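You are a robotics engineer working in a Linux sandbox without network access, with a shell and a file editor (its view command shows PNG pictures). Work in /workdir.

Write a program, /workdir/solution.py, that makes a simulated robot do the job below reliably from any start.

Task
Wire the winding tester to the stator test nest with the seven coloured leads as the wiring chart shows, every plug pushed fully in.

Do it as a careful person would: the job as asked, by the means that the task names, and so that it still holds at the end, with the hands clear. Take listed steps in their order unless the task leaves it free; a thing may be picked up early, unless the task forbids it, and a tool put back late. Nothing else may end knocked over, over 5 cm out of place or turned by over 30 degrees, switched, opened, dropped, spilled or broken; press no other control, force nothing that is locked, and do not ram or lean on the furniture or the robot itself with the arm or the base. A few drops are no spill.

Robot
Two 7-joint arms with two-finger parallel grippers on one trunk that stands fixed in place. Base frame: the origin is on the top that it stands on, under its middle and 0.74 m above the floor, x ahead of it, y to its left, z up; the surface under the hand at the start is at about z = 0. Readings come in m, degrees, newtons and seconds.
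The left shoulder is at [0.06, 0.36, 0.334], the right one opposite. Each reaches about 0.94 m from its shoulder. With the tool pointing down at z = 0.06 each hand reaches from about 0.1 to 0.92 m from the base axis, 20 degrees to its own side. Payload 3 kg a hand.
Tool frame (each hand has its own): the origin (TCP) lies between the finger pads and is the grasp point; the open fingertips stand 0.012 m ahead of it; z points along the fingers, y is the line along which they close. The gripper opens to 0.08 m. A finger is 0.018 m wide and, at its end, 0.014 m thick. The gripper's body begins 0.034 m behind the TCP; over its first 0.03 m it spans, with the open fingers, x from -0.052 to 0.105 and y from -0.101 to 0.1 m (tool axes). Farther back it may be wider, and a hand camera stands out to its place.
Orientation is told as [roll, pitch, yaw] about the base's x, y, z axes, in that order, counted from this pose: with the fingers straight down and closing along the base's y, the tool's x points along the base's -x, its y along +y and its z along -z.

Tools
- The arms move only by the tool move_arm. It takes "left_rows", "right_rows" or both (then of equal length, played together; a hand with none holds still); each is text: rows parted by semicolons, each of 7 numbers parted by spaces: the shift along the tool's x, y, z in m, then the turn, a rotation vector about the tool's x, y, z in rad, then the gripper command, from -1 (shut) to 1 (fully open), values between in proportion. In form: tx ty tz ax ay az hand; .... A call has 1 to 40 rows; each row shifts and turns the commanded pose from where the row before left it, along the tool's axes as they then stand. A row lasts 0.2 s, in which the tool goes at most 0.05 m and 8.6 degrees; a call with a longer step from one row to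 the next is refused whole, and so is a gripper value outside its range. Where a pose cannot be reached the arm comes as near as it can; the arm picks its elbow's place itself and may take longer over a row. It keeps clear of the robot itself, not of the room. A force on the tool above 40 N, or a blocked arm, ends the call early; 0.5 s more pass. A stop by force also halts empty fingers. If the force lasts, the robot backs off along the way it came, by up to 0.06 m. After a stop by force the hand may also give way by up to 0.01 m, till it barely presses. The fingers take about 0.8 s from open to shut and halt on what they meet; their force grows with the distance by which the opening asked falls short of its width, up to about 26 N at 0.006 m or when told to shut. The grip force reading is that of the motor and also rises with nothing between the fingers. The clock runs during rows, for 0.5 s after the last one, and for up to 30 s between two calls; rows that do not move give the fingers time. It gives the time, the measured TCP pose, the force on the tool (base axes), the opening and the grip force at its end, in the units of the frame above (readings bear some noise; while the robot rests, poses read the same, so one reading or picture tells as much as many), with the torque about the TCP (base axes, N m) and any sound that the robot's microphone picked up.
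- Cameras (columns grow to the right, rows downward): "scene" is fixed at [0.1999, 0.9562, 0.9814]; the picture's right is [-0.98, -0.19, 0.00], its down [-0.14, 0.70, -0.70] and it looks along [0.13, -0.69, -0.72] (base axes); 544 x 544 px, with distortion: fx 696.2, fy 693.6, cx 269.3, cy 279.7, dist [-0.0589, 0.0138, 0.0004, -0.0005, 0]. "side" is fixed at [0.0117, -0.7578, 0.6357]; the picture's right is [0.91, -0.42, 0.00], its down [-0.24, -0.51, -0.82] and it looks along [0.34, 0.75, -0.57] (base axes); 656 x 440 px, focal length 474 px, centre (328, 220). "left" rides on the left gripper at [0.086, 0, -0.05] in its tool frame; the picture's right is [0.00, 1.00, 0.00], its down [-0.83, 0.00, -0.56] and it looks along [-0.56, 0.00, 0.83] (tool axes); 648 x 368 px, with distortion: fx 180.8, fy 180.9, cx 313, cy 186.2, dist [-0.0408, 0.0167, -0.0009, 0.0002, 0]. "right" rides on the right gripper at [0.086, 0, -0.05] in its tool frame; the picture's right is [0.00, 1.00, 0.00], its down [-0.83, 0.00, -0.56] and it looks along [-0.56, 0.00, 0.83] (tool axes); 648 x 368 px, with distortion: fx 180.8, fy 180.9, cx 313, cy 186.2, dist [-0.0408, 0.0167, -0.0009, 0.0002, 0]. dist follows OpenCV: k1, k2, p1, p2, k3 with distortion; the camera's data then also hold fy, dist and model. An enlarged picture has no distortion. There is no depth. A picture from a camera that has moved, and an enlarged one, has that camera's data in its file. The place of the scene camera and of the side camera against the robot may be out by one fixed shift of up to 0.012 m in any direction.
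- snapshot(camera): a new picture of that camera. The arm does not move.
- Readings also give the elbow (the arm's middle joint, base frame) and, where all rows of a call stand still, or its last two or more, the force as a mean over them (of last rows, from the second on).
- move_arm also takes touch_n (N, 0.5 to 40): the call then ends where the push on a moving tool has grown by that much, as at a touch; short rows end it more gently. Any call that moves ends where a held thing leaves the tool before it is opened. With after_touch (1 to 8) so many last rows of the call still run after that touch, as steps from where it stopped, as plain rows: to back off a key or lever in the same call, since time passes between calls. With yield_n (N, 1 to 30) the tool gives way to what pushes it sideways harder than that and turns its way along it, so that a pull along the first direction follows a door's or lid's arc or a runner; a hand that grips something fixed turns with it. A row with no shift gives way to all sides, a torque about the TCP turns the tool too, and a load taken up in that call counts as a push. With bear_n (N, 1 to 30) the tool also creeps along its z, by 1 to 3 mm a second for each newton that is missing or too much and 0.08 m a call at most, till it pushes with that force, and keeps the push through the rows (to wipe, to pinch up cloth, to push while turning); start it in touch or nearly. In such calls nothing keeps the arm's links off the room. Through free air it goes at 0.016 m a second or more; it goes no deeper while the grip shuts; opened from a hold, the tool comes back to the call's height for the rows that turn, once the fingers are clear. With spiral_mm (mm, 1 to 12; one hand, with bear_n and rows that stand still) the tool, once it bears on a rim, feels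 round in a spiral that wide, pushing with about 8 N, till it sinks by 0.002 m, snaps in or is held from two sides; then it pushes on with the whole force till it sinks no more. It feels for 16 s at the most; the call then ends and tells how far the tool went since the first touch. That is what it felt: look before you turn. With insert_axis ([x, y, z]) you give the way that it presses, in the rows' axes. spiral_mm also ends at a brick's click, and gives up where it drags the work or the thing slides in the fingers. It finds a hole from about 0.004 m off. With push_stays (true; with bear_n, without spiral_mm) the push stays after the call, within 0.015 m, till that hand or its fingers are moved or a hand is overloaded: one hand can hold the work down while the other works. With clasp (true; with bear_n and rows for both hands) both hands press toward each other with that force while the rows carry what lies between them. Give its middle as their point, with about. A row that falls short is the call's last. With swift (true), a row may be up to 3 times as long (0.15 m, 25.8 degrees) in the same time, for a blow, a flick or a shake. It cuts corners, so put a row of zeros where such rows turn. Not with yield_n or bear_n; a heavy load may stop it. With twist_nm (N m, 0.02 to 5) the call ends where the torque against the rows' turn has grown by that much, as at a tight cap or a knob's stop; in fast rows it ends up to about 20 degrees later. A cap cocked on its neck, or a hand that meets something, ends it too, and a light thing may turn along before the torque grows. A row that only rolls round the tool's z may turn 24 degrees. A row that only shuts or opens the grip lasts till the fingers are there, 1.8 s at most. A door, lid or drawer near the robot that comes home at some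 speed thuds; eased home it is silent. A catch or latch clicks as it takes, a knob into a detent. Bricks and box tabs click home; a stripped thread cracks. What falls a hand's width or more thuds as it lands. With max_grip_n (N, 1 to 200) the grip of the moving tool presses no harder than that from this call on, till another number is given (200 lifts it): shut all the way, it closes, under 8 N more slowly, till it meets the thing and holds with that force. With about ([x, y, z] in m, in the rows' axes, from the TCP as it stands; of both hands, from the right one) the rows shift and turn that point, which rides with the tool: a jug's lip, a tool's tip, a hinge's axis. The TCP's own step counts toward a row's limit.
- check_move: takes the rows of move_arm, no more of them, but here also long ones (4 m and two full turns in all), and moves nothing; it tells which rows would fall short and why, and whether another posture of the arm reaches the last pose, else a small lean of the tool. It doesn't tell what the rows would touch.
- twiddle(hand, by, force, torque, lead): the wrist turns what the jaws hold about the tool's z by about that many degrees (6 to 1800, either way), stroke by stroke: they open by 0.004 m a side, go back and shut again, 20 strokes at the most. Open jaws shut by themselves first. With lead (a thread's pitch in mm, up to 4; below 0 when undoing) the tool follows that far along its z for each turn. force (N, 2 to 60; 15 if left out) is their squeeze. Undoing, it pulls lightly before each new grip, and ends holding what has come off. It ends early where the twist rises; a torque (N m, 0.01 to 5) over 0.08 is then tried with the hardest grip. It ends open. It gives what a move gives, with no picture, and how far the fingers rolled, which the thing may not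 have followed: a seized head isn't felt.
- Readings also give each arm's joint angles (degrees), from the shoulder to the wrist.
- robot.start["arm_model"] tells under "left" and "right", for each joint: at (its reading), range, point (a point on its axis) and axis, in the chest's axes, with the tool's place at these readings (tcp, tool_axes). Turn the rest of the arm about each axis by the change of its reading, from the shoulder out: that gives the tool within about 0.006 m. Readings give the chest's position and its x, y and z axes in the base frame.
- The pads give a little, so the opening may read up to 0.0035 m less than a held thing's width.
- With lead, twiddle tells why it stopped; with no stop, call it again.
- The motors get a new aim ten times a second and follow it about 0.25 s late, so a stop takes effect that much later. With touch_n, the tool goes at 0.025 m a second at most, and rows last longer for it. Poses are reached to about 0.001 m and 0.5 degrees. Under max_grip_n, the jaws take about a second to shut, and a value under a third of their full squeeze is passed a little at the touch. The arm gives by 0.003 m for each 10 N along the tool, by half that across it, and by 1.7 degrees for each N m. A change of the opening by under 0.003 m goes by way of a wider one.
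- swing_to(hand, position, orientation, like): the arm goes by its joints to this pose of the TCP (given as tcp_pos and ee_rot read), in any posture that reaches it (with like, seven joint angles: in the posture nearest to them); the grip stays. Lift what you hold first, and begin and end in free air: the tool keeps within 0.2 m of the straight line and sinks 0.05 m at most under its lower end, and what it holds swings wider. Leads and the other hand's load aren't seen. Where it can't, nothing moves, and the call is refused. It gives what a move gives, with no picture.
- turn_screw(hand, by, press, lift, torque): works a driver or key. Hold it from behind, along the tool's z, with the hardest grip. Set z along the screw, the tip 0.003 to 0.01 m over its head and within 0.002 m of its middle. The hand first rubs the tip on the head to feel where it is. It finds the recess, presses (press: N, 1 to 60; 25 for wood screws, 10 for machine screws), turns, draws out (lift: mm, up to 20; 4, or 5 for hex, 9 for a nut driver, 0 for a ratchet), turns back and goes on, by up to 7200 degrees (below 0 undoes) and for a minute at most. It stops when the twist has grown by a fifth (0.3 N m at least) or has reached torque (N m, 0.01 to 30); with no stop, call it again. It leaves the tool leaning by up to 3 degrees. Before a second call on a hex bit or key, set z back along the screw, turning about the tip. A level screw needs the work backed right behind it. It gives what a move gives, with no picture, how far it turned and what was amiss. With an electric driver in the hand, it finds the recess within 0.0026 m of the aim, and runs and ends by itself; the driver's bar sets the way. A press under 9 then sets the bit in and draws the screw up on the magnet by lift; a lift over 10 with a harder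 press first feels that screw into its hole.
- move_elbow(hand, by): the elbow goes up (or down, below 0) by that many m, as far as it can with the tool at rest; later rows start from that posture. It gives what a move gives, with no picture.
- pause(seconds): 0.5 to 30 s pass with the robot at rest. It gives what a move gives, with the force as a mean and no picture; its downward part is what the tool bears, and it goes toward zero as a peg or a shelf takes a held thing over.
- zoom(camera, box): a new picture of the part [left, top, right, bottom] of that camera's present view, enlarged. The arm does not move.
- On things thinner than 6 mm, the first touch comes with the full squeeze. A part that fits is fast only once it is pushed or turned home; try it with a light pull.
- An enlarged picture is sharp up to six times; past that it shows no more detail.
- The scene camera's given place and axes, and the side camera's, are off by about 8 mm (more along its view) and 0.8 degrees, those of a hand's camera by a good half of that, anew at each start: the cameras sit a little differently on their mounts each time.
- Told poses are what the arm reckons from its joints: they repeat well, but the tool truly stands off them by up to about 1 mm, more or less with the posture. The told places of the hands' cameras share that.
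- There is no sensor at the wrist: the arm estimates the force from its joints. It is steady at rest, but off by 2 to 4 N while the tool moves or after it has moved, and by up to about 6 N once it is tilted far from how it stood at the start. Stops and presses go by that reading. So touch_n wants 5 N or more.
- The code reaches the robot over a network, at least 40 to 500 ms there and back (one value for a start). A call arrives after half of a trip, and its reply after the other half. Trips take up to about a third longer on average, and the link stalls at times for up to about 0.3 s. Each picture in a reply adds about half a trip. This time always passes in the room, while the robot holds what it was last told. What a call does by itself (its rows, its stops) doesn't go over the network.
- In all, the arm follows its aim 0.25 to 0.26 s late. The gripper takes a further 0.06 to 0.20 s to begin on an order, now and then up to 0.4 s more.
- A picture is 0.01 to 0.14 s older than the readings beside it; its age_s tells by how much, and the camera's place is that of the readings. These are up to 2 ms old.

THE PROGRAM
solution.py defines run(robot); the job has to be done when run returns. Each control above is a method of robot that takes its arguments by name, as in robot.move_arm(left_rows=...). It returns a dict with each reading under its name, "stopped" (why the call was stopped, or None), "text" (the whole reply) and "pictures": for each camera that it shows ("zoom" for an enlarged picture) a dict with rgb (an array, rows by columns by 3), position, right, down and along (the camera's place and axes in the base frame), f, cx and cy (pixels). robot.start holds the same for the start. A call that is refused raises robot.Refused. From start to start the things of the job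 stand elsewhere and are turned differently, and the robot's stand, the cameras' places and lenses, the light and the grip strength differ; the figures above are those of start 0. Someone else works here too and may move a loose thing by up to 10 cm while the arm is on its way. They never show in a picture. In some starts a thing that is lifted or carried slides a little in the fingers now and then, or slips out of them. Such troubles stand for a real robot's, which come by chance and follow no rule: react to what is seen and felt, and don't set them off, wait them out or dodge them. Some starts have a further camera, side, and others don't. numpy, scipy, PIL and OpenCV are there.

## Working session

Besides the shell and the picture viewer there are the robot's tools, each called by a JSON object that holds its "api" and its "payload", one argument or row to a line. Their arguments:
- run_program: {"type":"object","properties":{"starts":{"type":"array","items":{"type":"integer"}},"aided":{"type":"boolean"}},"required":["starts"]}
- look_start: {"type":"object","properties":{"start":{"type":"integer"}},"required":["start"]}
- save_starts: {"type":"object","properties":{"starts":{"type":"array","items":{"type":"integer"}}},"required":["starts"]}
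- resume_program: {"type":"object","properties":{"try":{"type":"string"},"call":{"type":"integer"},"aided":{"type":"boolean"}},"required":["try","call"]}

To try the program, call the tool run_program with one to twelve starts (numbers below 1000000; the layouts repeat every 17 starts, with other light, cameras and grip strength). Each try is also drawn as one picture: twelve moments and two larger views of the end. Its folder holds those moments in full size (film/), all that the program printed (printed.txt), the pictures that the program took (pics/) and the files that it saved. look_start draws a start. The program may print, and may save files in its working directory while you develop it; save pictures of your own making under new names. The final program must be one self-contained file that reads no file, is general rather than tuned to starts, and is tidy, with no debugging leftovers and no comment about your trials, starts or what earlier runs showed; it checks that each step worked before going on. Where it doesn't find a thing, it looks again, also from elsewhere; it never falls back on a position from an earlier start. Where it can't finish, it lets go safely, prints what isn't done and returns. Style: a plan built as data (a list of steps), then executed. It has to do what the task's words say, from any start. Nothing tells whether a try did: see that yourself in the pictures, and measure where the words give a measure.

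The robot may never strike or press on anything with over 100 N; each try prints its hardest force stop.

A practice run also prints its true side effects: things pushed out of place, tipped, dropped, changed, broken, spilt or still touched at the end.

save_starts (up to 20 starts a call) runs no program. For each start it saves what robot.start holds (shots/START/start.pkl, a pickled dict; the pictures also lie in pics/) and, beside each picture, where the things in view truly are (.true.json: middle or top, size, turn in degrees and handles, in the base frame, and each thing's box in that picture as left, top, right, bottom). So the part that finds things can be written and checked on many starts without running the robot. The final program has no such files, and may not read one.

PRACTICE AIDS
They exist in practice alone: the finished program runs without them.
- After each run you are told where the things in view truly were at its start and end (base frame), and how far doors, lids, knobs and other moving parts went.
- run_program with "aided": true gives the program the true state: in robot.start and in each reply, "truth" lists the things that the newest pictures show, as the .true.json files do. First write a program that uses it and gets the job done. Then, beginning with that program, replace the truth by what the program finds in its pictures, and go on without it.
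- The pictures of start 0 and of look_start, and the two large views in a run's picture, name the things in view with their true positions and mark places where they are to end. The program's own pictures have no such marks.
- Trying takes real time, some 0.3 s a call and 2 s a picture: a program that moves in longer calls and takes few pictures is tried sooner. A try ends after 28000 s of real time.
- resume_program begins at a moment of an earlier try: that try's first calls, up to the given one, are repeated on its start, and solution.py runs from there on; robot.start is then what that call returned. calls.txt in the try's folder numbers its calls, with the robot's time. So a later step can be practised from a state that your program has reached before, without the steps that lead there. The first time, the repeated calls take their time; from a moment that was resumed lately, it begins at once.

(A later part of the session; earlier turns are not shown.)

```bash
cd /workdir; cp solution.py keep/v011.py; ls; ls keep; wc -l src/*.py dev/*; ls -d runs/* 2>/dev/null | tail -20
```

```text
__pycache__
dev
keep
pics
runs
shots
solution.py
src
start0
v009.py
v011.py
  228 src/a_head.py
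  157 src/b_hand.py
  107 src/c_room.py
  190 src/d_map.py
  619 src/f_job.py
   45 dev/base.py
    5 dev/build.sh
   45 dev/dbg.py
   61 dev/exp.py
   25 dev/exp2.py
   34 dev/fake.py
   19 dev/held.py
   14 dev/mont.py
   25 dev/off.py
   13 dev/runinfo.py
    3 dev/show.sh
   17 dev/util.py
 1607 total
runs/008_start6
runs/009_start0
runs/009_start1
runs/009_start3
runs/009_start6
runs/010_start0
runs/010_start1
runs/010_start2
runs/010_start3
runs/010_start4
runs/010_start5
runs/010_start6
runs/010_start7
runs/010_start8
runs/011_start1
runs/011_start10
runs/011_start11
runs/011_start13
runs/011_start5
runs/011_start6
```

```bash
cd /workdir; cat src/a_head.py src/b_hand.py
```

```text
"""Wire the winding tester to the stator test nest with the seven coloured leads."""
from dataclasses import dataclass, replace
from itertools import islice, product

import cv2
import numpy as np
from scipy import ndimage
from scipy.optimize import least_squares
from scipy.spatial.transform import Rotation

# The wiring chart (lead, tester socket, nest socket) and the socket labels from left to right.
CHART = [
    ("red", "A", "U1"),
    ("yellow", "B", "V1"),
    ("blue", "C", "W1"),
    ("white", "D", "U2"),
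    ("black", "E", "V2"),
    ("orange", "F", "W2"),
    ("green", "EARTH", "FRAME"),
]
LABELS = {
    "tester": ["A", "B", "C", "D", "E", "F", "EARTH"],
    "nest": ["U1", "V1", "W1", "FRAME", "W2", "U2", "V2"],
}
COLOURS = [row[0] for row in CHART]

# Sizes of the things, in metres.
SOCKET_PITCH, SOCKET_HEIGHT, COLLAR_RADIUS = 0.032, 0.045, 0.0088
BOX_HALF_WIDTH, BOX_HEIGHT = 0.125, {"tester": 0.100, "nest": 0.086}
PLUG_RADIUS, PIN_LENGTH, BODY_LENGTH, PLUG_LENGTH, CABLE_LENGTH = 0.0065, 0.014, 0.032, 0.046, 0.48
LEAD_LENGTH = CABLE_LENGTH + 2 * PLUG_LENGTH

UP, LEVEL = np.array([0.0, 0.0, 1.0]), np.array([1.0, 1.0, 0.0])


class Trouble(Exception):
    """A step did not work out."""


def label(colour, box):
    """The label of the socket that the chart gives a lead on a box."""
    return CHART[COLOURS.index(colour)][1 if box == "tester" else 2]


def heading(yaw):
    """The level unit vector at a yaw in degrees."""
    return np.stack([np.cos(np.radians(yaw)), np.sin(np.radians(yaw)), np.zeros_like(yaw, float)], -1)


def bearing(vector):
    """The yaw in degrees of a vector."""
    return np.degrees(np.arctan2(vector[..., 1], vector[..., 0]))


def wrap(angle):
    return (angle + 180.0) % 360.0 - 180.0


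def ramp(value, low, high):
    """0 at `low`, rising evenly to 1 at `high`."""
    return np.clip((value - low) / (high - low), 0, 1)


def turn(roll, pitch, yaw):
    return Rotation.from_euler("xyz", [roll, pitch, yaw], degrees=True).as_matrix()


# ---------------------------------------------------------------- cameras

class View:
    """An enlarged hand-camera picture; `mount` is that camera's shift and turn on its mount."""

    def __init__(self, picture, mount, tool, opening):
        self.picture, self.tool, self.opening = picture, tool, opening
        self.rgb = np.asarray(picture["rgb"], np.float32)
        self.f = picture["f"]
        self.centre = np.array([picture["cx"], picture["cy"]]) - 0.5
        self.set_mount(mount)

    def set_mount(self, mount):
        told = np.array([self.picture[k] for k in ("right", "down", "along")], float).T
        self.axes = told @ Rotation.from_rotvec(mount[3:]).as_matrix()
        self.position = np.asarray(self.picture["position"], float) + told @ mount[:3]

    def project(self, points):
        local = (np.asarray(points) - self.position) @ self.axes
        return self.f * local[..., :2] / np.maximum(local[..., 2:], 1e-6) + self.centre

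    def sees(self, points, margin=1.0):
        pixels = self.project(points)
        size = np.array(self.rgb.shape[1::-1]) - 1
        return np.all((pixels >= margin) & (pixels <= size - margin), axis=-1)

    def behind_hand(self, points):
        """Whether the camera's own fingers or palm may hide the points."""
        eye, ray = (self.position - self.tool.at) @ self.tool.axes, (points - self.position) @ self.tool.axes
        _, y, z = np.moveaxis(eye + ray * ((0.009 - eye[0]) / np.minimum(ray[..., :1], -1e-6)), -1, 0)
        aside = abs(y) - self.opening / 2
        return (z < -0.026) | ((z < 0.0145) & (aside > -0.002 - 0.1 * self.opening) & (aside < 0.018 - np.minimum(z, 0)))

    def sample(self, points, image=None):
        """Picture values at a two-dimensional array of points in space."""
        pixels = np.clip(self.project(points), -9, 9999).astype(np.float32)
        return cv2.remap(self.rgb if image is None else image, pixels, None, cv2.INTER_LINEAR,
                         borderMode=cv2.BORDER_REPLICATE)


# ---------------------------------------------------------------- the two socket panels

# The mix of the colour channels in which a collar is darker than either panel.
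COLLAR_CONTRAST = np.array([0, 1.4, -0.4], np.float32)


@dataclass
class Panel:
    """A row of seven sockets: the middle one's mouth and the yaw of the way in."""
    middle: np.ndarray
    yaw: float

    @property
    def inward(self):
        return heading(self.yaw)

    @property
    def left(self):
        return heading(self.yaw + 90)

    def socket(self, index):
        return self.middle + np.multiply.outer(3 - np.asarray(index), self.left) * SOCKET_PITCH


def find_rows(view):
    """Roughly place the two likeliest rows of seven dark collars in the picture, as (score, panel)."""
    step = 0.002
    xs, ys = np.arange(0.28, 0.64, step), np.arange(-0.65, 0.65, step)
    grid = np.stack([*np.meshgrid(xs, ys, indexing="ij"), np.full((len(xs), len(ys)), SOCKET_HEIGHT)], -1)
    logs = np.log(cv2.GaussianBlur(view.rgb, (0, 0), 0.8) + 4) @ COLLAR_CONTRAST
    rays = [np.array([0, np.cos(a), np.sin(a)]) for a in np.radians([0, 45, 135, 180, 225, 270, 315])]
    rim = np.min([view.sample(grid + 0.012 * ray, logs) - view.sample(grid + 0.0058 * ray, logs) for ray in rays], 0)
    collar = ndimage.maximum_filter(np.tanh(np.maximum(rim / 0.25, -0.2)) * view.sees(grid), (3, 1))
    yaws, found = np.arange(-24.0, 24.1, 1.5), []
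    rows = np.array([np.mean([np.roll(collar, np.rint(k * SOCKET_PITCH / step * heading(yaw + 90)[:2]).astype(int), (0, 1))
                              for k in range(-3, 4)], axis=0) for yaw in yaws])
    while len(found) < 2 and rows.max() > 0.25:
        best = np.unravel_index(rows.argmax(), rows.shape)
        found.append((rows[best], Panel(grid[best[1:]], yaws[best[0]])))
        rows[:, np.linalg.norm(grid - grid[best[1:]], axis=-1) < 0.21] = 0
    return found


def whole_row(view, panel):
    """The panel centred on its seven collars if just so many show in a row, else None."""
    indices = [index for index, _ in sight_sockets(view, panel, 0.008, range(-2, 9))]
    firsts = [first for first in indices if set(range(first, first + 7)) <= set(indices)]
    return Panel(panel.socket(firsts[0] + 3), panel.yaw) if len(firsts) == 1 else None


def greenness(view, panel):
    """How green the panel is between its collars."""
    return np.median(np.log(view.sample(panel.socket(np.arange(0.5, 6))[None]) + 4) @ [-0.5, 1, -0.5])


def find_collar(view, panel, guess, reach):
    """The middle of the collar within `reach` of `guess`, on the panel's plane, or None."""
    step = 0.0003
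    half = int((COLLAR_RADIUS + reach + 0.002) / step)
    span = np.arange(-half, half + 1) * step
    grid = guess + span[None, :, None] * panel.left + span[:, None, None] * UP
    patch = cv2.GaussianBlur(np.log(view.sample(grid) + 4) @ COLLAR_CONTRAST, (0, 0), 1.5)
    gx, gy = (cv2.Sobel(patch, cv2.CV_32F, *d) / 8 * view.sees(grid, 3) for d in ((1, 0), (0, 1)))
    angles = np.linspace(0, 2 * np.pi, 48, endpoint=False)
    rays, radius, n = np.stack([np.cos(angles), np.sin(angles)], 1), COLLAR_RADIUS / step, int(reach / step)
    votes = np.zeros((2 * n + 1, 2 * n + 1))
    for (c, s), (u, v) in zip(rays, np.rint(rays * radius).astype(int) + half):
        window = np.s_[v - n:v + n + 1, u - n:u + n + 1]
        votes += np.clip(gx[window] * c + gy[window] * s - abs(gy[window] * c - gx[window] * s), 0, 0.04)
    middle = np.array(np.unravel_index(votes.argmax(), votes.shape)[::-1]) + half - n
    offsets = np.arange(-5.5, 4.6, 0.25)
    at = middle + rays[:, None] * (radius + offsets)[:, None]
    slope = sum(ndimage.map_coordinates(g, [at[..., 1], at[..., 0]], order=1) * rays[:, k:k + 1]
                for k, g in enumerate((gx, gy)))
    weight = np.maximum(slope - 0.6 * slope.max(1, keepdims=True), 0) + 1e-9
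    edge, strong = weight @ offsets / weight.sum(1), slope.max(1) > 0.014
    good, ring = strong & (abs(edge - np.median(edge)) < 2.5), np.c_[rays, np.ones(len(rays))]
    for _ in range(3):
        if good.sum() < 30:
            return None
        fit = np.linalg.lstsq(ring[good], edge[good], rcond=None)[0]
        good = strong & (abs(edge - ring @ fit) < 1.3)
    u, v = (middle + fit[:2] - half) * step
    return guess + u * panel.left + v * UP


def sight_sockets(view, panel, reach, indices=range(7)):
    """The sockets that show in the picture, as (index, pixel) pairs."""
    sights = []
    for index in indices:
        if view.sees(panel.socket(index), 6):
            middle = find_collar(view, panel, panel.socket(index), reach)
            if middle is not None:
                sights.append((index, view.project(middle)))
    return sights


def adjust(sightings, panels):
    """Fit both panels and both camera mounts to (side, view, box, sights) records.

    Returns the panels, the mounts and the typical misfit in metres.
    """
    def unpack(x):
        fitted = {box: Panel(panels[box].middle * LEVEL + [x[k], x[k + 1], SOCKET_HEIGHT + x[6]],
                             panels[box].yaw + np.degrees(x[k + 2])) for box, k in (("tester", 0), ("nest", 3))}
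        return fitted, {"left": x[7:13], "right": x[13:19]}

    def misfits(x):
        fitted, mounts = unpack(x)
        out = []
        for side, view, box, sights in sightings:
            view.set_mount(mounts[side])
            points = fitted[box].socket([index for index, _ in sights])
            depth = (points - view.position) @ view.axes[:, 2:]
            out.append(((view.project(points) - [pixel for _, pixel in sights]) * depth / view.f).ravel())
        return np.concatenate(out)

    spread = np.array([0.05, 0.05, 0.3] * 2 + [0.0005] + ([0.003] * 3 + [0.006] * 3) * 2)
    x = least_squares(lambda x: np.r_[misfits(x) / 0.0007, x / spread], np.zeros(19), x_scale=spread,
                      loss="soft_l1", f_scale=1.5).x
    return *unpack(x), float(np.sqrt(np.mean(misfits(x) ** 2)))


# ---------------------------------------------------------------- arms

TOOL_DOWN = np.diag([-1.0, 1.0, -1.0])
SHOULDER = {"left": np.array([0.06, 0.36, 0.334]), "right": np.array([0.06, -0.36, 0.334])}
SIGN = {"left": 1, "right": -1}
OTHER = {"left": "right", "right": "left"}
FULL_OPENING = 0.08


@dataclass
class Pose:
    """A tool pose; a negative pitch points the fingers ahead, along the yaw."""
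    at: np.ndarray
    yaw: float = 0.0
    pitch: float = 0.0
    roll: float = 0.0

    def __post_init__(self):
        self.at = np.array(self.at, float)

    @property
    def axes(self):
        return turn(self.roll, self.pitch, self.yaw) @ TOOL_DOWN

    def moved(self, shift):
        return replace(self, at=self.at + shift)

    def at_height(self, z):
        return replace(self, at=[self.at[0], self.at[1], z])

    def steps_to(self, goal, step, angle):
        """The poses on the straight way to the goal, at most `step` and `angle` apart."""
        angles = np.array([self.yaw, self.pitch, self.roll])
        swing = [goal.yaw, goal.pitch, goal.roll] - angles
        count = int(max(np.linalg.norm(goal.at - self.at) / step, np.linalg.norm(swing) / angle)) + 1
        return [Pose(self.at + share * (goal.at - self.at), *angles + share * swing)
                for share in np.arange(1, count + 1) / count]


class Hand:
    """One arm with its gripper and camera."""

    def __init__(self, robot, side):
        self.robot, self.side, self.sign = robot, side, SIGN[side]
        self.reply, self.camera = robot.start, robot.start["pictures"][side]
        self.mount = np.zeros(6)
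        self.opening = FULL_OPENING
        tool = self.pose
        self.lens_axes = tool.axes.T @ np.array([self.camera[k] for k in ("right", "down", "along")], float).T
        self.lens_place = tool.axes.T @ (self.camera["position"] - tool.at)

    def read(self, name):
        return np.array(self.reply[f"{self.side}_{name}"], float)

    @property
    def pose(self):
        roll, pitch, yaw = self.read("ee_rot")
        return self.unwound(Pose(self.read("tcp_pos"), yaw, pitch, roll))

    def wrist(self, pose):
        """The wrist's distance from the shoulder, and the yaw in the middle of the last joint's range."""
        wrist = pose.at - 0.207 * pose.axes[:, 2] - SHOULDER[self.side]
        return np.linalg.norm(wrist), bearing(wrist) - 45 * self.sign

    def unwound(self, pose):
        """The same pose, its yaw shifted by whole turns to lie within the last joint's range."""
        middle = self.wrist(pose)[1]
        return replace(pose, yaw=middle + wrap(pose.yaw - middle))

    def strain(self, pose):
        """0 for a pose in the middle of the arm's range, 1 and more for one at its ends."""
        distance, middle = self.wrist(pose)
        return max((0.42 - distance) / 0.125, (distance - 0.66) / 0.115, (abs(wrap(pose.yaw - middle)) - 100) / 52, 0)

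    def steps(self, path, step, angle):
        """The first pose of the path and the poses on its way through the others."""
        poses = [self.unwound(path[0])]
        for goal in path[1:]:
            poses += poses[-1].steps_to(self.unwound(goal), step, angle)
        return poses

    def rows(self, path, step, angle):
        """The rows that take the tool from where it is along the path."""
        poses, grip = self.steps([self.pose, *path], step, angle), 2 * self.opening / FULL_OPENING - 1
        rows = [[*now.axes.T @ (then.at - now.at), *Rotation.from_matrix(now.axes.T @ then.axes).as_rotvec(), grip]
                for now, then in zip(poses, poses[1:])]
        return [" ".join(f"{value:.6f}" for value in row) for row in rows]

    def can(self, *path):
        """Whether the arm can follow the path, as far as its joints and the robot's own body go."""
        try:
            reply = self.robot.check_move(**{f"{self.side}_rows": ";".join(self.rows(path, 0.2, 40))})
        except self.robot.Refused:
            return False
        if "fall short" in reply["text"]: log("cannot", reply["text"][:150], path[-1])  #dbg
        return "fall short" not in reply["text"]

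    def play(self, rows, **options):
        """Run the rows; returns why the arm stopped early, or None."""
        for first in range(0, len(rows), 40):
            self.reply = self.robot.move_arm(**{f"{self.side}_rows": ";".join(rows[first:first + 40])}, **options)
            if self.reply["stopped"]:
                return self.reply["stopped"]
        return None

    def move(self, *path, step=0.045, angle=7.5, **options):
        """Follow the path as far as it goes."""
        return self.play(self.rows(path, step, angle), **options)

    def go(self, *path, **options):
        """Follow the path to its end."""
        stopped, pose = self.move(*path, **options), self.pose
        if stopped or np.linalg.norm(pose.at - path[-1].at) > 0.012 or abs(wrap(pose.yaw - path[-1].yaw)) > 3:
            log("short", pose, path[-1], self.read("joint angles"))  #dbg
            raise Trouble(f"the {self.side} arm stopped: {stopped or 'out of reach'}")

    def swing(self, goal):
        """To a pose in free air by the joints, which brings the elbow up and untwists the wrist."""
        middle = self.wrist(goal)[1] + 45 * self.sign
        like = [-middle, 0, 0, 130, 0, 50 + goal.pitch, self.unwound(goal).yaw - middle]
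        try:
            self.reply = self.robot.swing_to(hand=self.side, position=list(goal.at), like=like,
                                             orientation=[goal.roll, goal.pitch, goal.yaw])
        except self.robot.Refused:
            log("swing refused")  #dbg
            self.go(goal)
        if np.linalg.norm(self.pose.at - goal.at) > 0.012:
            raise Trouble(f"the {self.side} arm stopped: {self.reply['stopped']}")

    def grip(self, opening):
        self.opening = opening
        self.move(self.pose)
        return float(self.read("width"))

    def release_pressing(self, shift, opening):
        """Open while pressing on by `shift`, so that the fingers cannot draw the thing back."""
        goal = self.pose.moved(shift)
        rows = self.rows([goal, goal, goal], 0.0015, 5)
        self.opening = opening
        if self.play(rows + self.rows([self.pose], 1, 5)):
            self.grip(opening)

    def look(self, target, zoom):
        """An enlarged picture with the target as near its middle as the camera's field allows."""
        pose, camera = self.pose, self.camera
        ray = (pose.axes.T @ (target - pose.at) - self.lens_place) @ self.lens_axes
        ray = ray[:2] / max(ray[2], 1e-3)
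        size = np.array(camera["rgb"].shape[1::-1])
        half = size / zoom / 2
        middle = np.clip(camera["f"] * ray + [camera["cx"], camera["cy"]], half, size - half)
        box = [int(round(value)) for value in (*(middle - half), *(middle + half))]
        reply = self.robot.zoom(camera=self.side, box=box)
        self.truth = reply.get("truth", [])  #dbg
        log_look(self, target)  #dbg
        return View(reply["pictures"]["zoom"], self.mount, pose, float(self.read("width")))
```

```bash
cd /workdir; cat src/c_room.py src/d_map.py
```

```text
# ---------------------------------------------------------------- what the hands must keep clear of

def box_points(xs, ys, zs, spacing=0.012):
    """Points on the faces of a box."""
    spans = [np.linspace(low, high, int((high - low) / spacing) + 2) for low, high in (xs, ys, zs)]
    points = np.stack(np.meshgrid(*spans), -1).reshape(-1, 3)
    return points[((points == points.min(0)) | (points == points.max(0))).any(1)]


# The hand in its tool's axes: palm, the block before it, camera, wrist and fingers.
HAND_POINTS = np.concatenate([
    box_points((-0.021, 0.021), (-0.103, 0.103), (-0.110, -0.034)),
    box_points((-0.052, -0.028), (-0.019, 0.019), (-0.085, -0.045)),
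    box_points((0.078, 0.110), (-0.016, 0.016), (-0.087, -0.052)),
    box_points((-0.044, 0.044), (-0.09, 0.09), (-0.17, -0.115), 0.03),
    box_points((-0.009, 0.009), (-0.028, 0.028), (-0.034, 0.012)),
])


@dataclass
class Solid:
    """An upright block on the bench, its half sizes grown by `radius` all round."""
    middle: np.ndarray
    yaw: float
    half: tuple
    top: float
    radius: float = 0.0

    def distance(self, points):
        local = (points - self.middle) @ heading(self.yaw + np.array([0, 90])).T
        aside = np.linalg.norm(np.maximum(abs(local) - self.half, 0), axis=-1) - self.radius
        return np.hypot(np.maximum(aside, 0), np.maximum(points[..., 2] - self.top, 0))

    def outline(self, z):
        angles = np.arange(11.25, 360, 22.5)
        corners = np.sign(heading(angles)[:, :2]) * self.half @ heading(self.yaw + np.array([0, 90]))
        return self.middle * LEVEL + corners + self.radius * heading(self.yaw + angles) + z * UP


# The robot's mast with its bracket, and the arms' feet with the berth that the arms keep from them.
ROBOT_SOLIDS = [Solid(np.array([-0.06, 0, 0]), 0, (0.145, 0.035), 0.13), Solid(np.array([-0.03, 0, 0]), 0, (0, 0), 2, 0.06),
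                *(Solid(shoulder, 0, (0, 0), 0.45, 0.105) for shoulder in SHOULDER.values())]


class Room:
    """The two boxes, the plugs that are in, and the robot's own feet."""

    def __init__(self, panels, connected=()):
        self.panels = panels
        self.filled = set(product(connected, LABELS))
        self.front = Panel((panels["tester"].middle + panels["nest"].middle) / 2 * LEVEL,
                           (panels["tester"].yaw + panels["nest"].yaw) / 2)
        self.boxes = [Solid(panel.middle + 0.08 * panel.inward, panel.yaw, (0.08, BOX_HALF_WIDTH), BOX_HEIGHT[box])
                      for box, panel in panels.items()]
        self.stator = Solid(panels["nest"].middle + 0.075 * panels["nest"].inward, 0, (0, 0), 0.152, 0.056)
        self.behind = Solid(self.place(0.625, 0), self.front.yaw, (0.5, 1), 0.4)

    def place(self, depth, aside, z=0.0):
        """The point so far behind the panels' line and to the left of its middle."""
        return (self.front.middle + np.multiply.outer(depth, self.front.inward)
                + np.multiply.outer(aside, self.front.left) + z * UP)

    def depth(self, points):
        return (points - self.front.middle) @ self.front.inward

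    def aside(self, points):
        return (points - self.front.middle) @ self.front.left

    def socket(self, colour, box):
        return self.panels[box].socket(LABELS[box].index(label(colour, box)))

    def open_boxes(self, colour):
        return [box for box in LABELS if (colour, box) not in self.filled]

    def anchor(self, colour):
        """Where the cable leaves the lead's one plug that is in, or None."""
        for box in LABELS:
            if (colour, box) in self.filled:
                return self.socket(colour, box) - PLUG_LENGTH * self.panels[box].inward
        return None

    def plugs(self, length):
        return [Solid(self.socket(colour, box) - length / 2 * self.panels[box].inward, self.panels[box].yaw,
                      (length / 2, PLUG_RADIUS), SOCKET_HEIGHT + PLUG_RADIUS) for colour, box in sorted(self.filled)]

    def hiders(self):
        """The corner points of each thing that hides bench or could be taken for a loose lead."""
        blocks = [*self.boxes, *(replace(box, middle=box.middle + 0.004 * heading(box.yaw), top=0.01,
                                         half=(0.078, BOX_HALF_WIDTH + 0.018)) for box in self.boxes),
                  replace(ROBOT_SOLIDS[0], top=0.02),
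                  *(Solid(shoulder - [0.1, 0, 0], 0, (0.095, 0.005), 0.02, 0.088) for shoulder in SHOULDER.values())]
        return ([np.r_[block.outline(0.004), block.outline(block.top)] for block in blocks]
                + [np.r_[plug.outline(plug.top - 2 * PLUG_RADIUS), plug.outline(plug.top)]
                   for plug in self.plugs(BODY_LENGTH + 0.006)])

    def distance(self, points):
        """From each point to the nearest obstacle."""
        solids = [*self.boxes, self.stator, self.behind, *ROBOT_SOLIDS]
        if self.depth(points).max() > -0.12:
            solids += self.plugs(PLUG_LENGTH + 0.012)
        return np.min([solid.distance(points) for solid in solids], axis=0)

    def clearance(self, *poses):
        """The hand's least distance from an obstacle in these poses."""
        return self.distance(np.array([pose.at + HAND_POINTS @ pose.axes.T for pose in poses])).min()


# ---------------------------------------------------------------- the leads on the bench

TRACE_STEP = 0.008


@dataclass
class Plug:
    """A plug: the middle of the face that the pin stands on, and the way the pin points."""
    colour: str
    face: np.ndarray
    yaw: float
    score: float = 1.0

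    def point(self, ahead):
        return self.face + ahead * heading(self.yaw)


def lead_colours(rgb, bench):
    """How surely each pixel shows each lead colour (0 to 1), judged against the bare bench."""
    logs = np.log(rgb + 6) - np.log(bench + 6)
    light = logs.mean(-1)
    warm, green = logs[..., 0] - logs[..., 2], logs[..., 1] - (logs[..., 0] + logs[..., 2]) / 2
    chroma, hue = np.hypot(warm, 1.15 * green), np.degrees(np.arctan2(1.15 * green, warm))
    hues = {"red": (-75, -14), "orange": (-14, 13), "yellow": (13, 60), "green": (70, 155), "blue": (158, 225)}
    shares = {name: ramp(chroma, *((0.14, 0.32) if name == "green" else (0.2, 0.5))) * ((hue - low) % 360 < high - low)
              for name, (low, high) in hues.items()}
    plain = ramp(chroma, 0.45, 0.3) * (1 - shares["green"])
    shares["white"] = ramp(light, 0.08, 0.26) * plain
    shares["black"] = ramp(-light - 0.8 * warm, 0.32, 0.56) * plain
    return {name: share.astype(np.float32) for name, share in shares.items()}


def disc(width):
    """A round kernel about so many cells wide."""
    return cv2.getStructuringElement(cv2.MORPH_ELLIPSE, (int(width) | 1,) * 2)


def plug_gap(view, panel, socket, colour):
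    """How far the rear of a plug seen from above stands out beyond its place; None for an empty socket."""
    step = 0.0002
    backs = np.arange(0.014, 0.056, step)

    def strip(*asides):
        asides = np.outer([-0.001, 0.001], asides).reshape(-1, 1)
        return view.sample(socket - backs[:, None, None] * panel.inward + asides * panel.left)

    rims, bench = strip(3.5, 3.9, 4.3, 4.7, 5.1), np.median(strip(12, 14, 16, 18, 20)[backs > 0.025], axis=(0, 1))
    own = lead_colours(rims, bench)[colour].mean(1)
    if own[backs < 0.028].mean() < 0.35:
        return None
    edge = np.linalg.norm(ndimage.gaussian_filter1d(rims, 1.5, axis=0, order=1), axis=-1).mean(1)
    edge *= np.maximum(np.roll(own, 8) - np.roll(own, -8), 0) * (abs(backs - 0.04) < 0.0095)
    weight = np.maximum(edge - 0.6 * edge.max(), 0) + 1e-9
    return weight @ backs / weight.sum() - BODY_LENGTH - 0.002


def bare_bench(rgb, seen, step):
    """The colour of the bench without the leads at each place, shadows included."""
    size, stride = seen.shape[::-1], max(1, round(0.003 / step))
    rgb, seen = rgb[::stride, ::stride], seen[::stride, ::stride]
    tint = np.log(rgb + 6) - np.log(np.median(rgb[seen], axis=0) + 6)
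    use = seen & (np.ptp(tint, axis=-1) < 0.2)
    for _ in range(2):
        nearest = ndimage.distance_transform_edt(~use, return_distances=False, return_indices=True)
        smooth = cv2.medianBlur(np.clip(rgb[tuple(nearest)], 0, 255).astype(np.uint8), 15).astype(np.float32)
        use = use & (abs(np.log((rgb + 6) / (smooth + 6)).mean(-1)) < 0.12)
    return cv2.resize(cv2.blur(smooth, (3, 3)), size)


class Map:
    """A patch of the bench as seen from above, put together from hand-camera pictures."""

    def __init__(self, views, room, middle, half, step):
        self.views, self.low, self.step = views, middle[:2] - half, step
        xs, ys = (self.low[k] + np.arange(0, 2 * half[k], step) for k in (0, 1))
        self.grid = np.stack([*np.meshgrid(xs, ys, indexing="ij"), np.full((len(xs), len(ys)), PLUG_RADIUS)], -1)
        self.shares = {colour: np.zeros(self.grid.shape[:2], np.float32) for colour in COLOURS}
        self.rgb = np.zeros(self.grid.shape, np.float32)  #dbg
        nearest = np.full(self.grid.shape[:2], np.inf)
        for view in views:
            hidden = np.zeros(nearest.shape, np.uint8)
            for corners in room.hiders():
                cells = np.rint((self.flatten(corners, view)[:, :2] - self.low) / step)[:, ::-1].astype(np.int32)
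                cv2.fillConvexPoly(hidden, cv2.convexHull(cells), 1)
            seen = (hidden == 0) & view.sees(self.grid) & ~view.behind_hand(self.grid)
            if seen.mean() < 0.05:
                raise Trouble("the camera does not show the bench")
            rgb, distance = view.sample(self.grid), np.linalg.norm(self.grid - view.position, axis=-1)
            better = seen & (distance < nearest)
            nearest[better] = distance[better]
            self.rgb[better] = rgb[better]  #dbg
            for colour, share in lead_colours(rgb, bare_bench(rgb, seen, step)).items():
                self.shares[colour][better] = share[better]
        self.seen = np.isfinite(nearest)
        self.clutter = np.max(list(self.shares.values()), axis=0)
        # The glossy top of a black plug can be as light as the bench.
        black = self.shares["black"]
        black += np.maximum(cv2.morphologyEx(black, cv2.MORPH_CLOSE, disc(0.007 / step)) - self.clutter, 0)
        self.clutter = np.maximum(self.clutter, black)

    def flatten(self, points, view=None):
        """Where points above the bench show on the map."""
        view = view or min(self.views, key=lambda view: np.linalg.norm(view.position - points))
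        rays = points - view.position
        return view.position + rays * (PLUG_RADIUS - view.position[2]) / np.minimum(rays[..., 2:], -0.01)

    def others(self, colour):
        """Where there is anything but that lead or bare bench."""
        rest = np.max([share for name, share in self.shares.items() if name != colour], axis=0)
        width = 2 * int(0.0015 / self.step) + 1
        rest *= 1 - cv2.dilate(self.shares[colour], np.ones((width, width), np.uint8))
        return np.maximum(ramp(rest, 0.3, 0.7), 0.3 * ~self.seen).astype(np.float32)

    def bulky(self, colour):
        """Where there is something thicker than a cable, but for that lead."""
        return np.max([cv2.morphologyEx(share, cv2.MORPH_OPEN, disc(0.0075 / self.step))
                       for name, share in self.shares.items() if name != colour], axis=0)

    def at(self, image, points):
        cells = np.moveaxis((np.asarray(points)[..., :2] - self.low) / self.step, -1, 0)
        return ndimage.map_coordinates(image, cells, order=1)

    def mean(self, image, places, yaws, ahead, aside):
        """The mean over a grid, given in mm, that is laid at each place and yaw."""
        along, across = (heading(np.atleast_1d(yaws) + a)[:, None, None] / 1000 for a in (0, 90))
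        offsets = np.asarray(ahead)[:, None, None] * along + np.asarray(aside)[None, :, None] * across
        return self.at(image, np.atleast_2d(places)[:, None, None] + offsets).mean((1, 2))

    def plug_scores(self, colour, covered, middles, yaws):
        """How like a plug the map looks about the middles of plug bodies with these yaws."""
        own, along = self.shares[colour], range(-14, 15, 4)

        def mean(image, ahead, aside):
            return self.mean(image, middles, yaws, ahead, aside)

        body = np.minimum(mean(covered, along, [-4.5, -2.5]), mean(covered, along, [2.5, 4.5]))
        return (body * np.minimum(1, 2 * mean(own, along, [-3, 0, 3]))
                - 0.5 * mean(own, along, [-10.5, -9, 9, 10.5])
                - 0.5 * mean(own, [19.5, 22, 25, 32, 36, 40], [-4, -2.5, 2.5, 4])
                + 0.2 * (mean(covered, [13, 15], [-4, 0, 4]) - mean(own, [17.5, 19], [-4, 4]) - 1)
                + 0.4 * (mean(covered, [-20, -23, -26, -29, -32, -36], [-1, 0, 1]) - 1))

    def plugs(self, colour, most):
        """The likeliest plugs of a colour, the best first."""
        width = int(0.009 / self.step) | 1
        solid = cv2.blur(self.shares[colour], (width, width))
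        stride = max(1, round(0.003 / self.step))
        places = self.grid[::stride, ::stride][solid[::stride, ::stride] > 0.6]
        places = places[np.argsort(-self.at(solid, places))[:1200]]
        if not len(places):
            return []
        yaws, covered = np.arange(0, 360, 12.0), np.maximum(self.shares[colour], 0.45 * self.clutter)
        places, yaws = np.repeat(places, len(yaws), 0), np.tile(yaws, len(places))
        scores, found = self.plug_scores(colour, covered, places, yaws), []
        while len(found) < most and scores.max() > 0.25:
            place, yaw = places[scores.argmax()], yaws[scores.argmax()]
            for scale in (1.0, 0.5, 0.25):
                dx, dy, da = (a.ravel() * scale for a in np.mgrid[-2:3, -2:3, -2:3])
                near, turns = place + np.stack([dx, dy, 0 * dx], 1) * 0.0012, yaw + 3 * da
                fine = self.plug_scores(colour, covered, near, turns)
                weight = np.exp((fine - fine.max()) / 0.01)
                place, yaw = weight @ near / weight.sum(), weight @ turns / weight.sum()
            found.append(Plug(colour, place + BODY_LENGTH / 2 * heading(yaw), wrap(yaw), float(fine.max())))
            scores[np.linalg.norm(places - place + 0.008 * heading(yaw), axis=1) < 0.024] = -1
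        return sorted((plug for plug in found if plug.score > 0.45), key=lambda plug: -plug.score)

    def trace(self, colour, start, yaw):
        """A cable's course from a point and direction on, in even steps, for as far as it shows."""
        own = cv2.dilate(self.shares[colour], np.ones((3, 3), np.uint8))
        worth = np.maximum(np.maximum(own, 0.4 * self.clutter), 0.35 * ~self.seen) - 0.5
        turns = np.array([-30, -20, -12, -6, 0, 6, 12, 20, 30.0])
        paths, yaws, sums = (start * LEVEL)[None, None], np.array([yaw]), np.zeros(1)
        best, best_sum = paths[0], 0.0
        for _ in range(int(CABLE_LENGTH / TRACE_STEP)):
            yaws = (yaws[:, None] + turns).ravel()
            paths, way = np.repeat(paths, len(turns), 0), TRACE_STEP * heading(yaws)
            gain = sum(self.at(worth, paths[:, -1] + share * way) for share in (0.33, 0.67, 1)) / 3
            sums = (sums[:, None] - 0.2 * (turns / 30) ** 2).ravel() + gain
            paths = np.concatenate([paths, (paths[:, -1] + way)[:, None]], 1)
            order = np.argsort(-sums)
            cells = np.rint(np.c_[paths[order, -1] / 0.002, yaws[order] / 15])
            keep = order[np.sort(np.unique(cells, axis=0, return_index=True)[1])[:60]]
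            paths, yaws, sums = paths[keep], yaws[keep], sums[keep]
            if sums[0] > best_sum:
                best, best_sum = paths[0], sums[0]
            elif sums[0] < best_sum - 3:
                break
        return best
```

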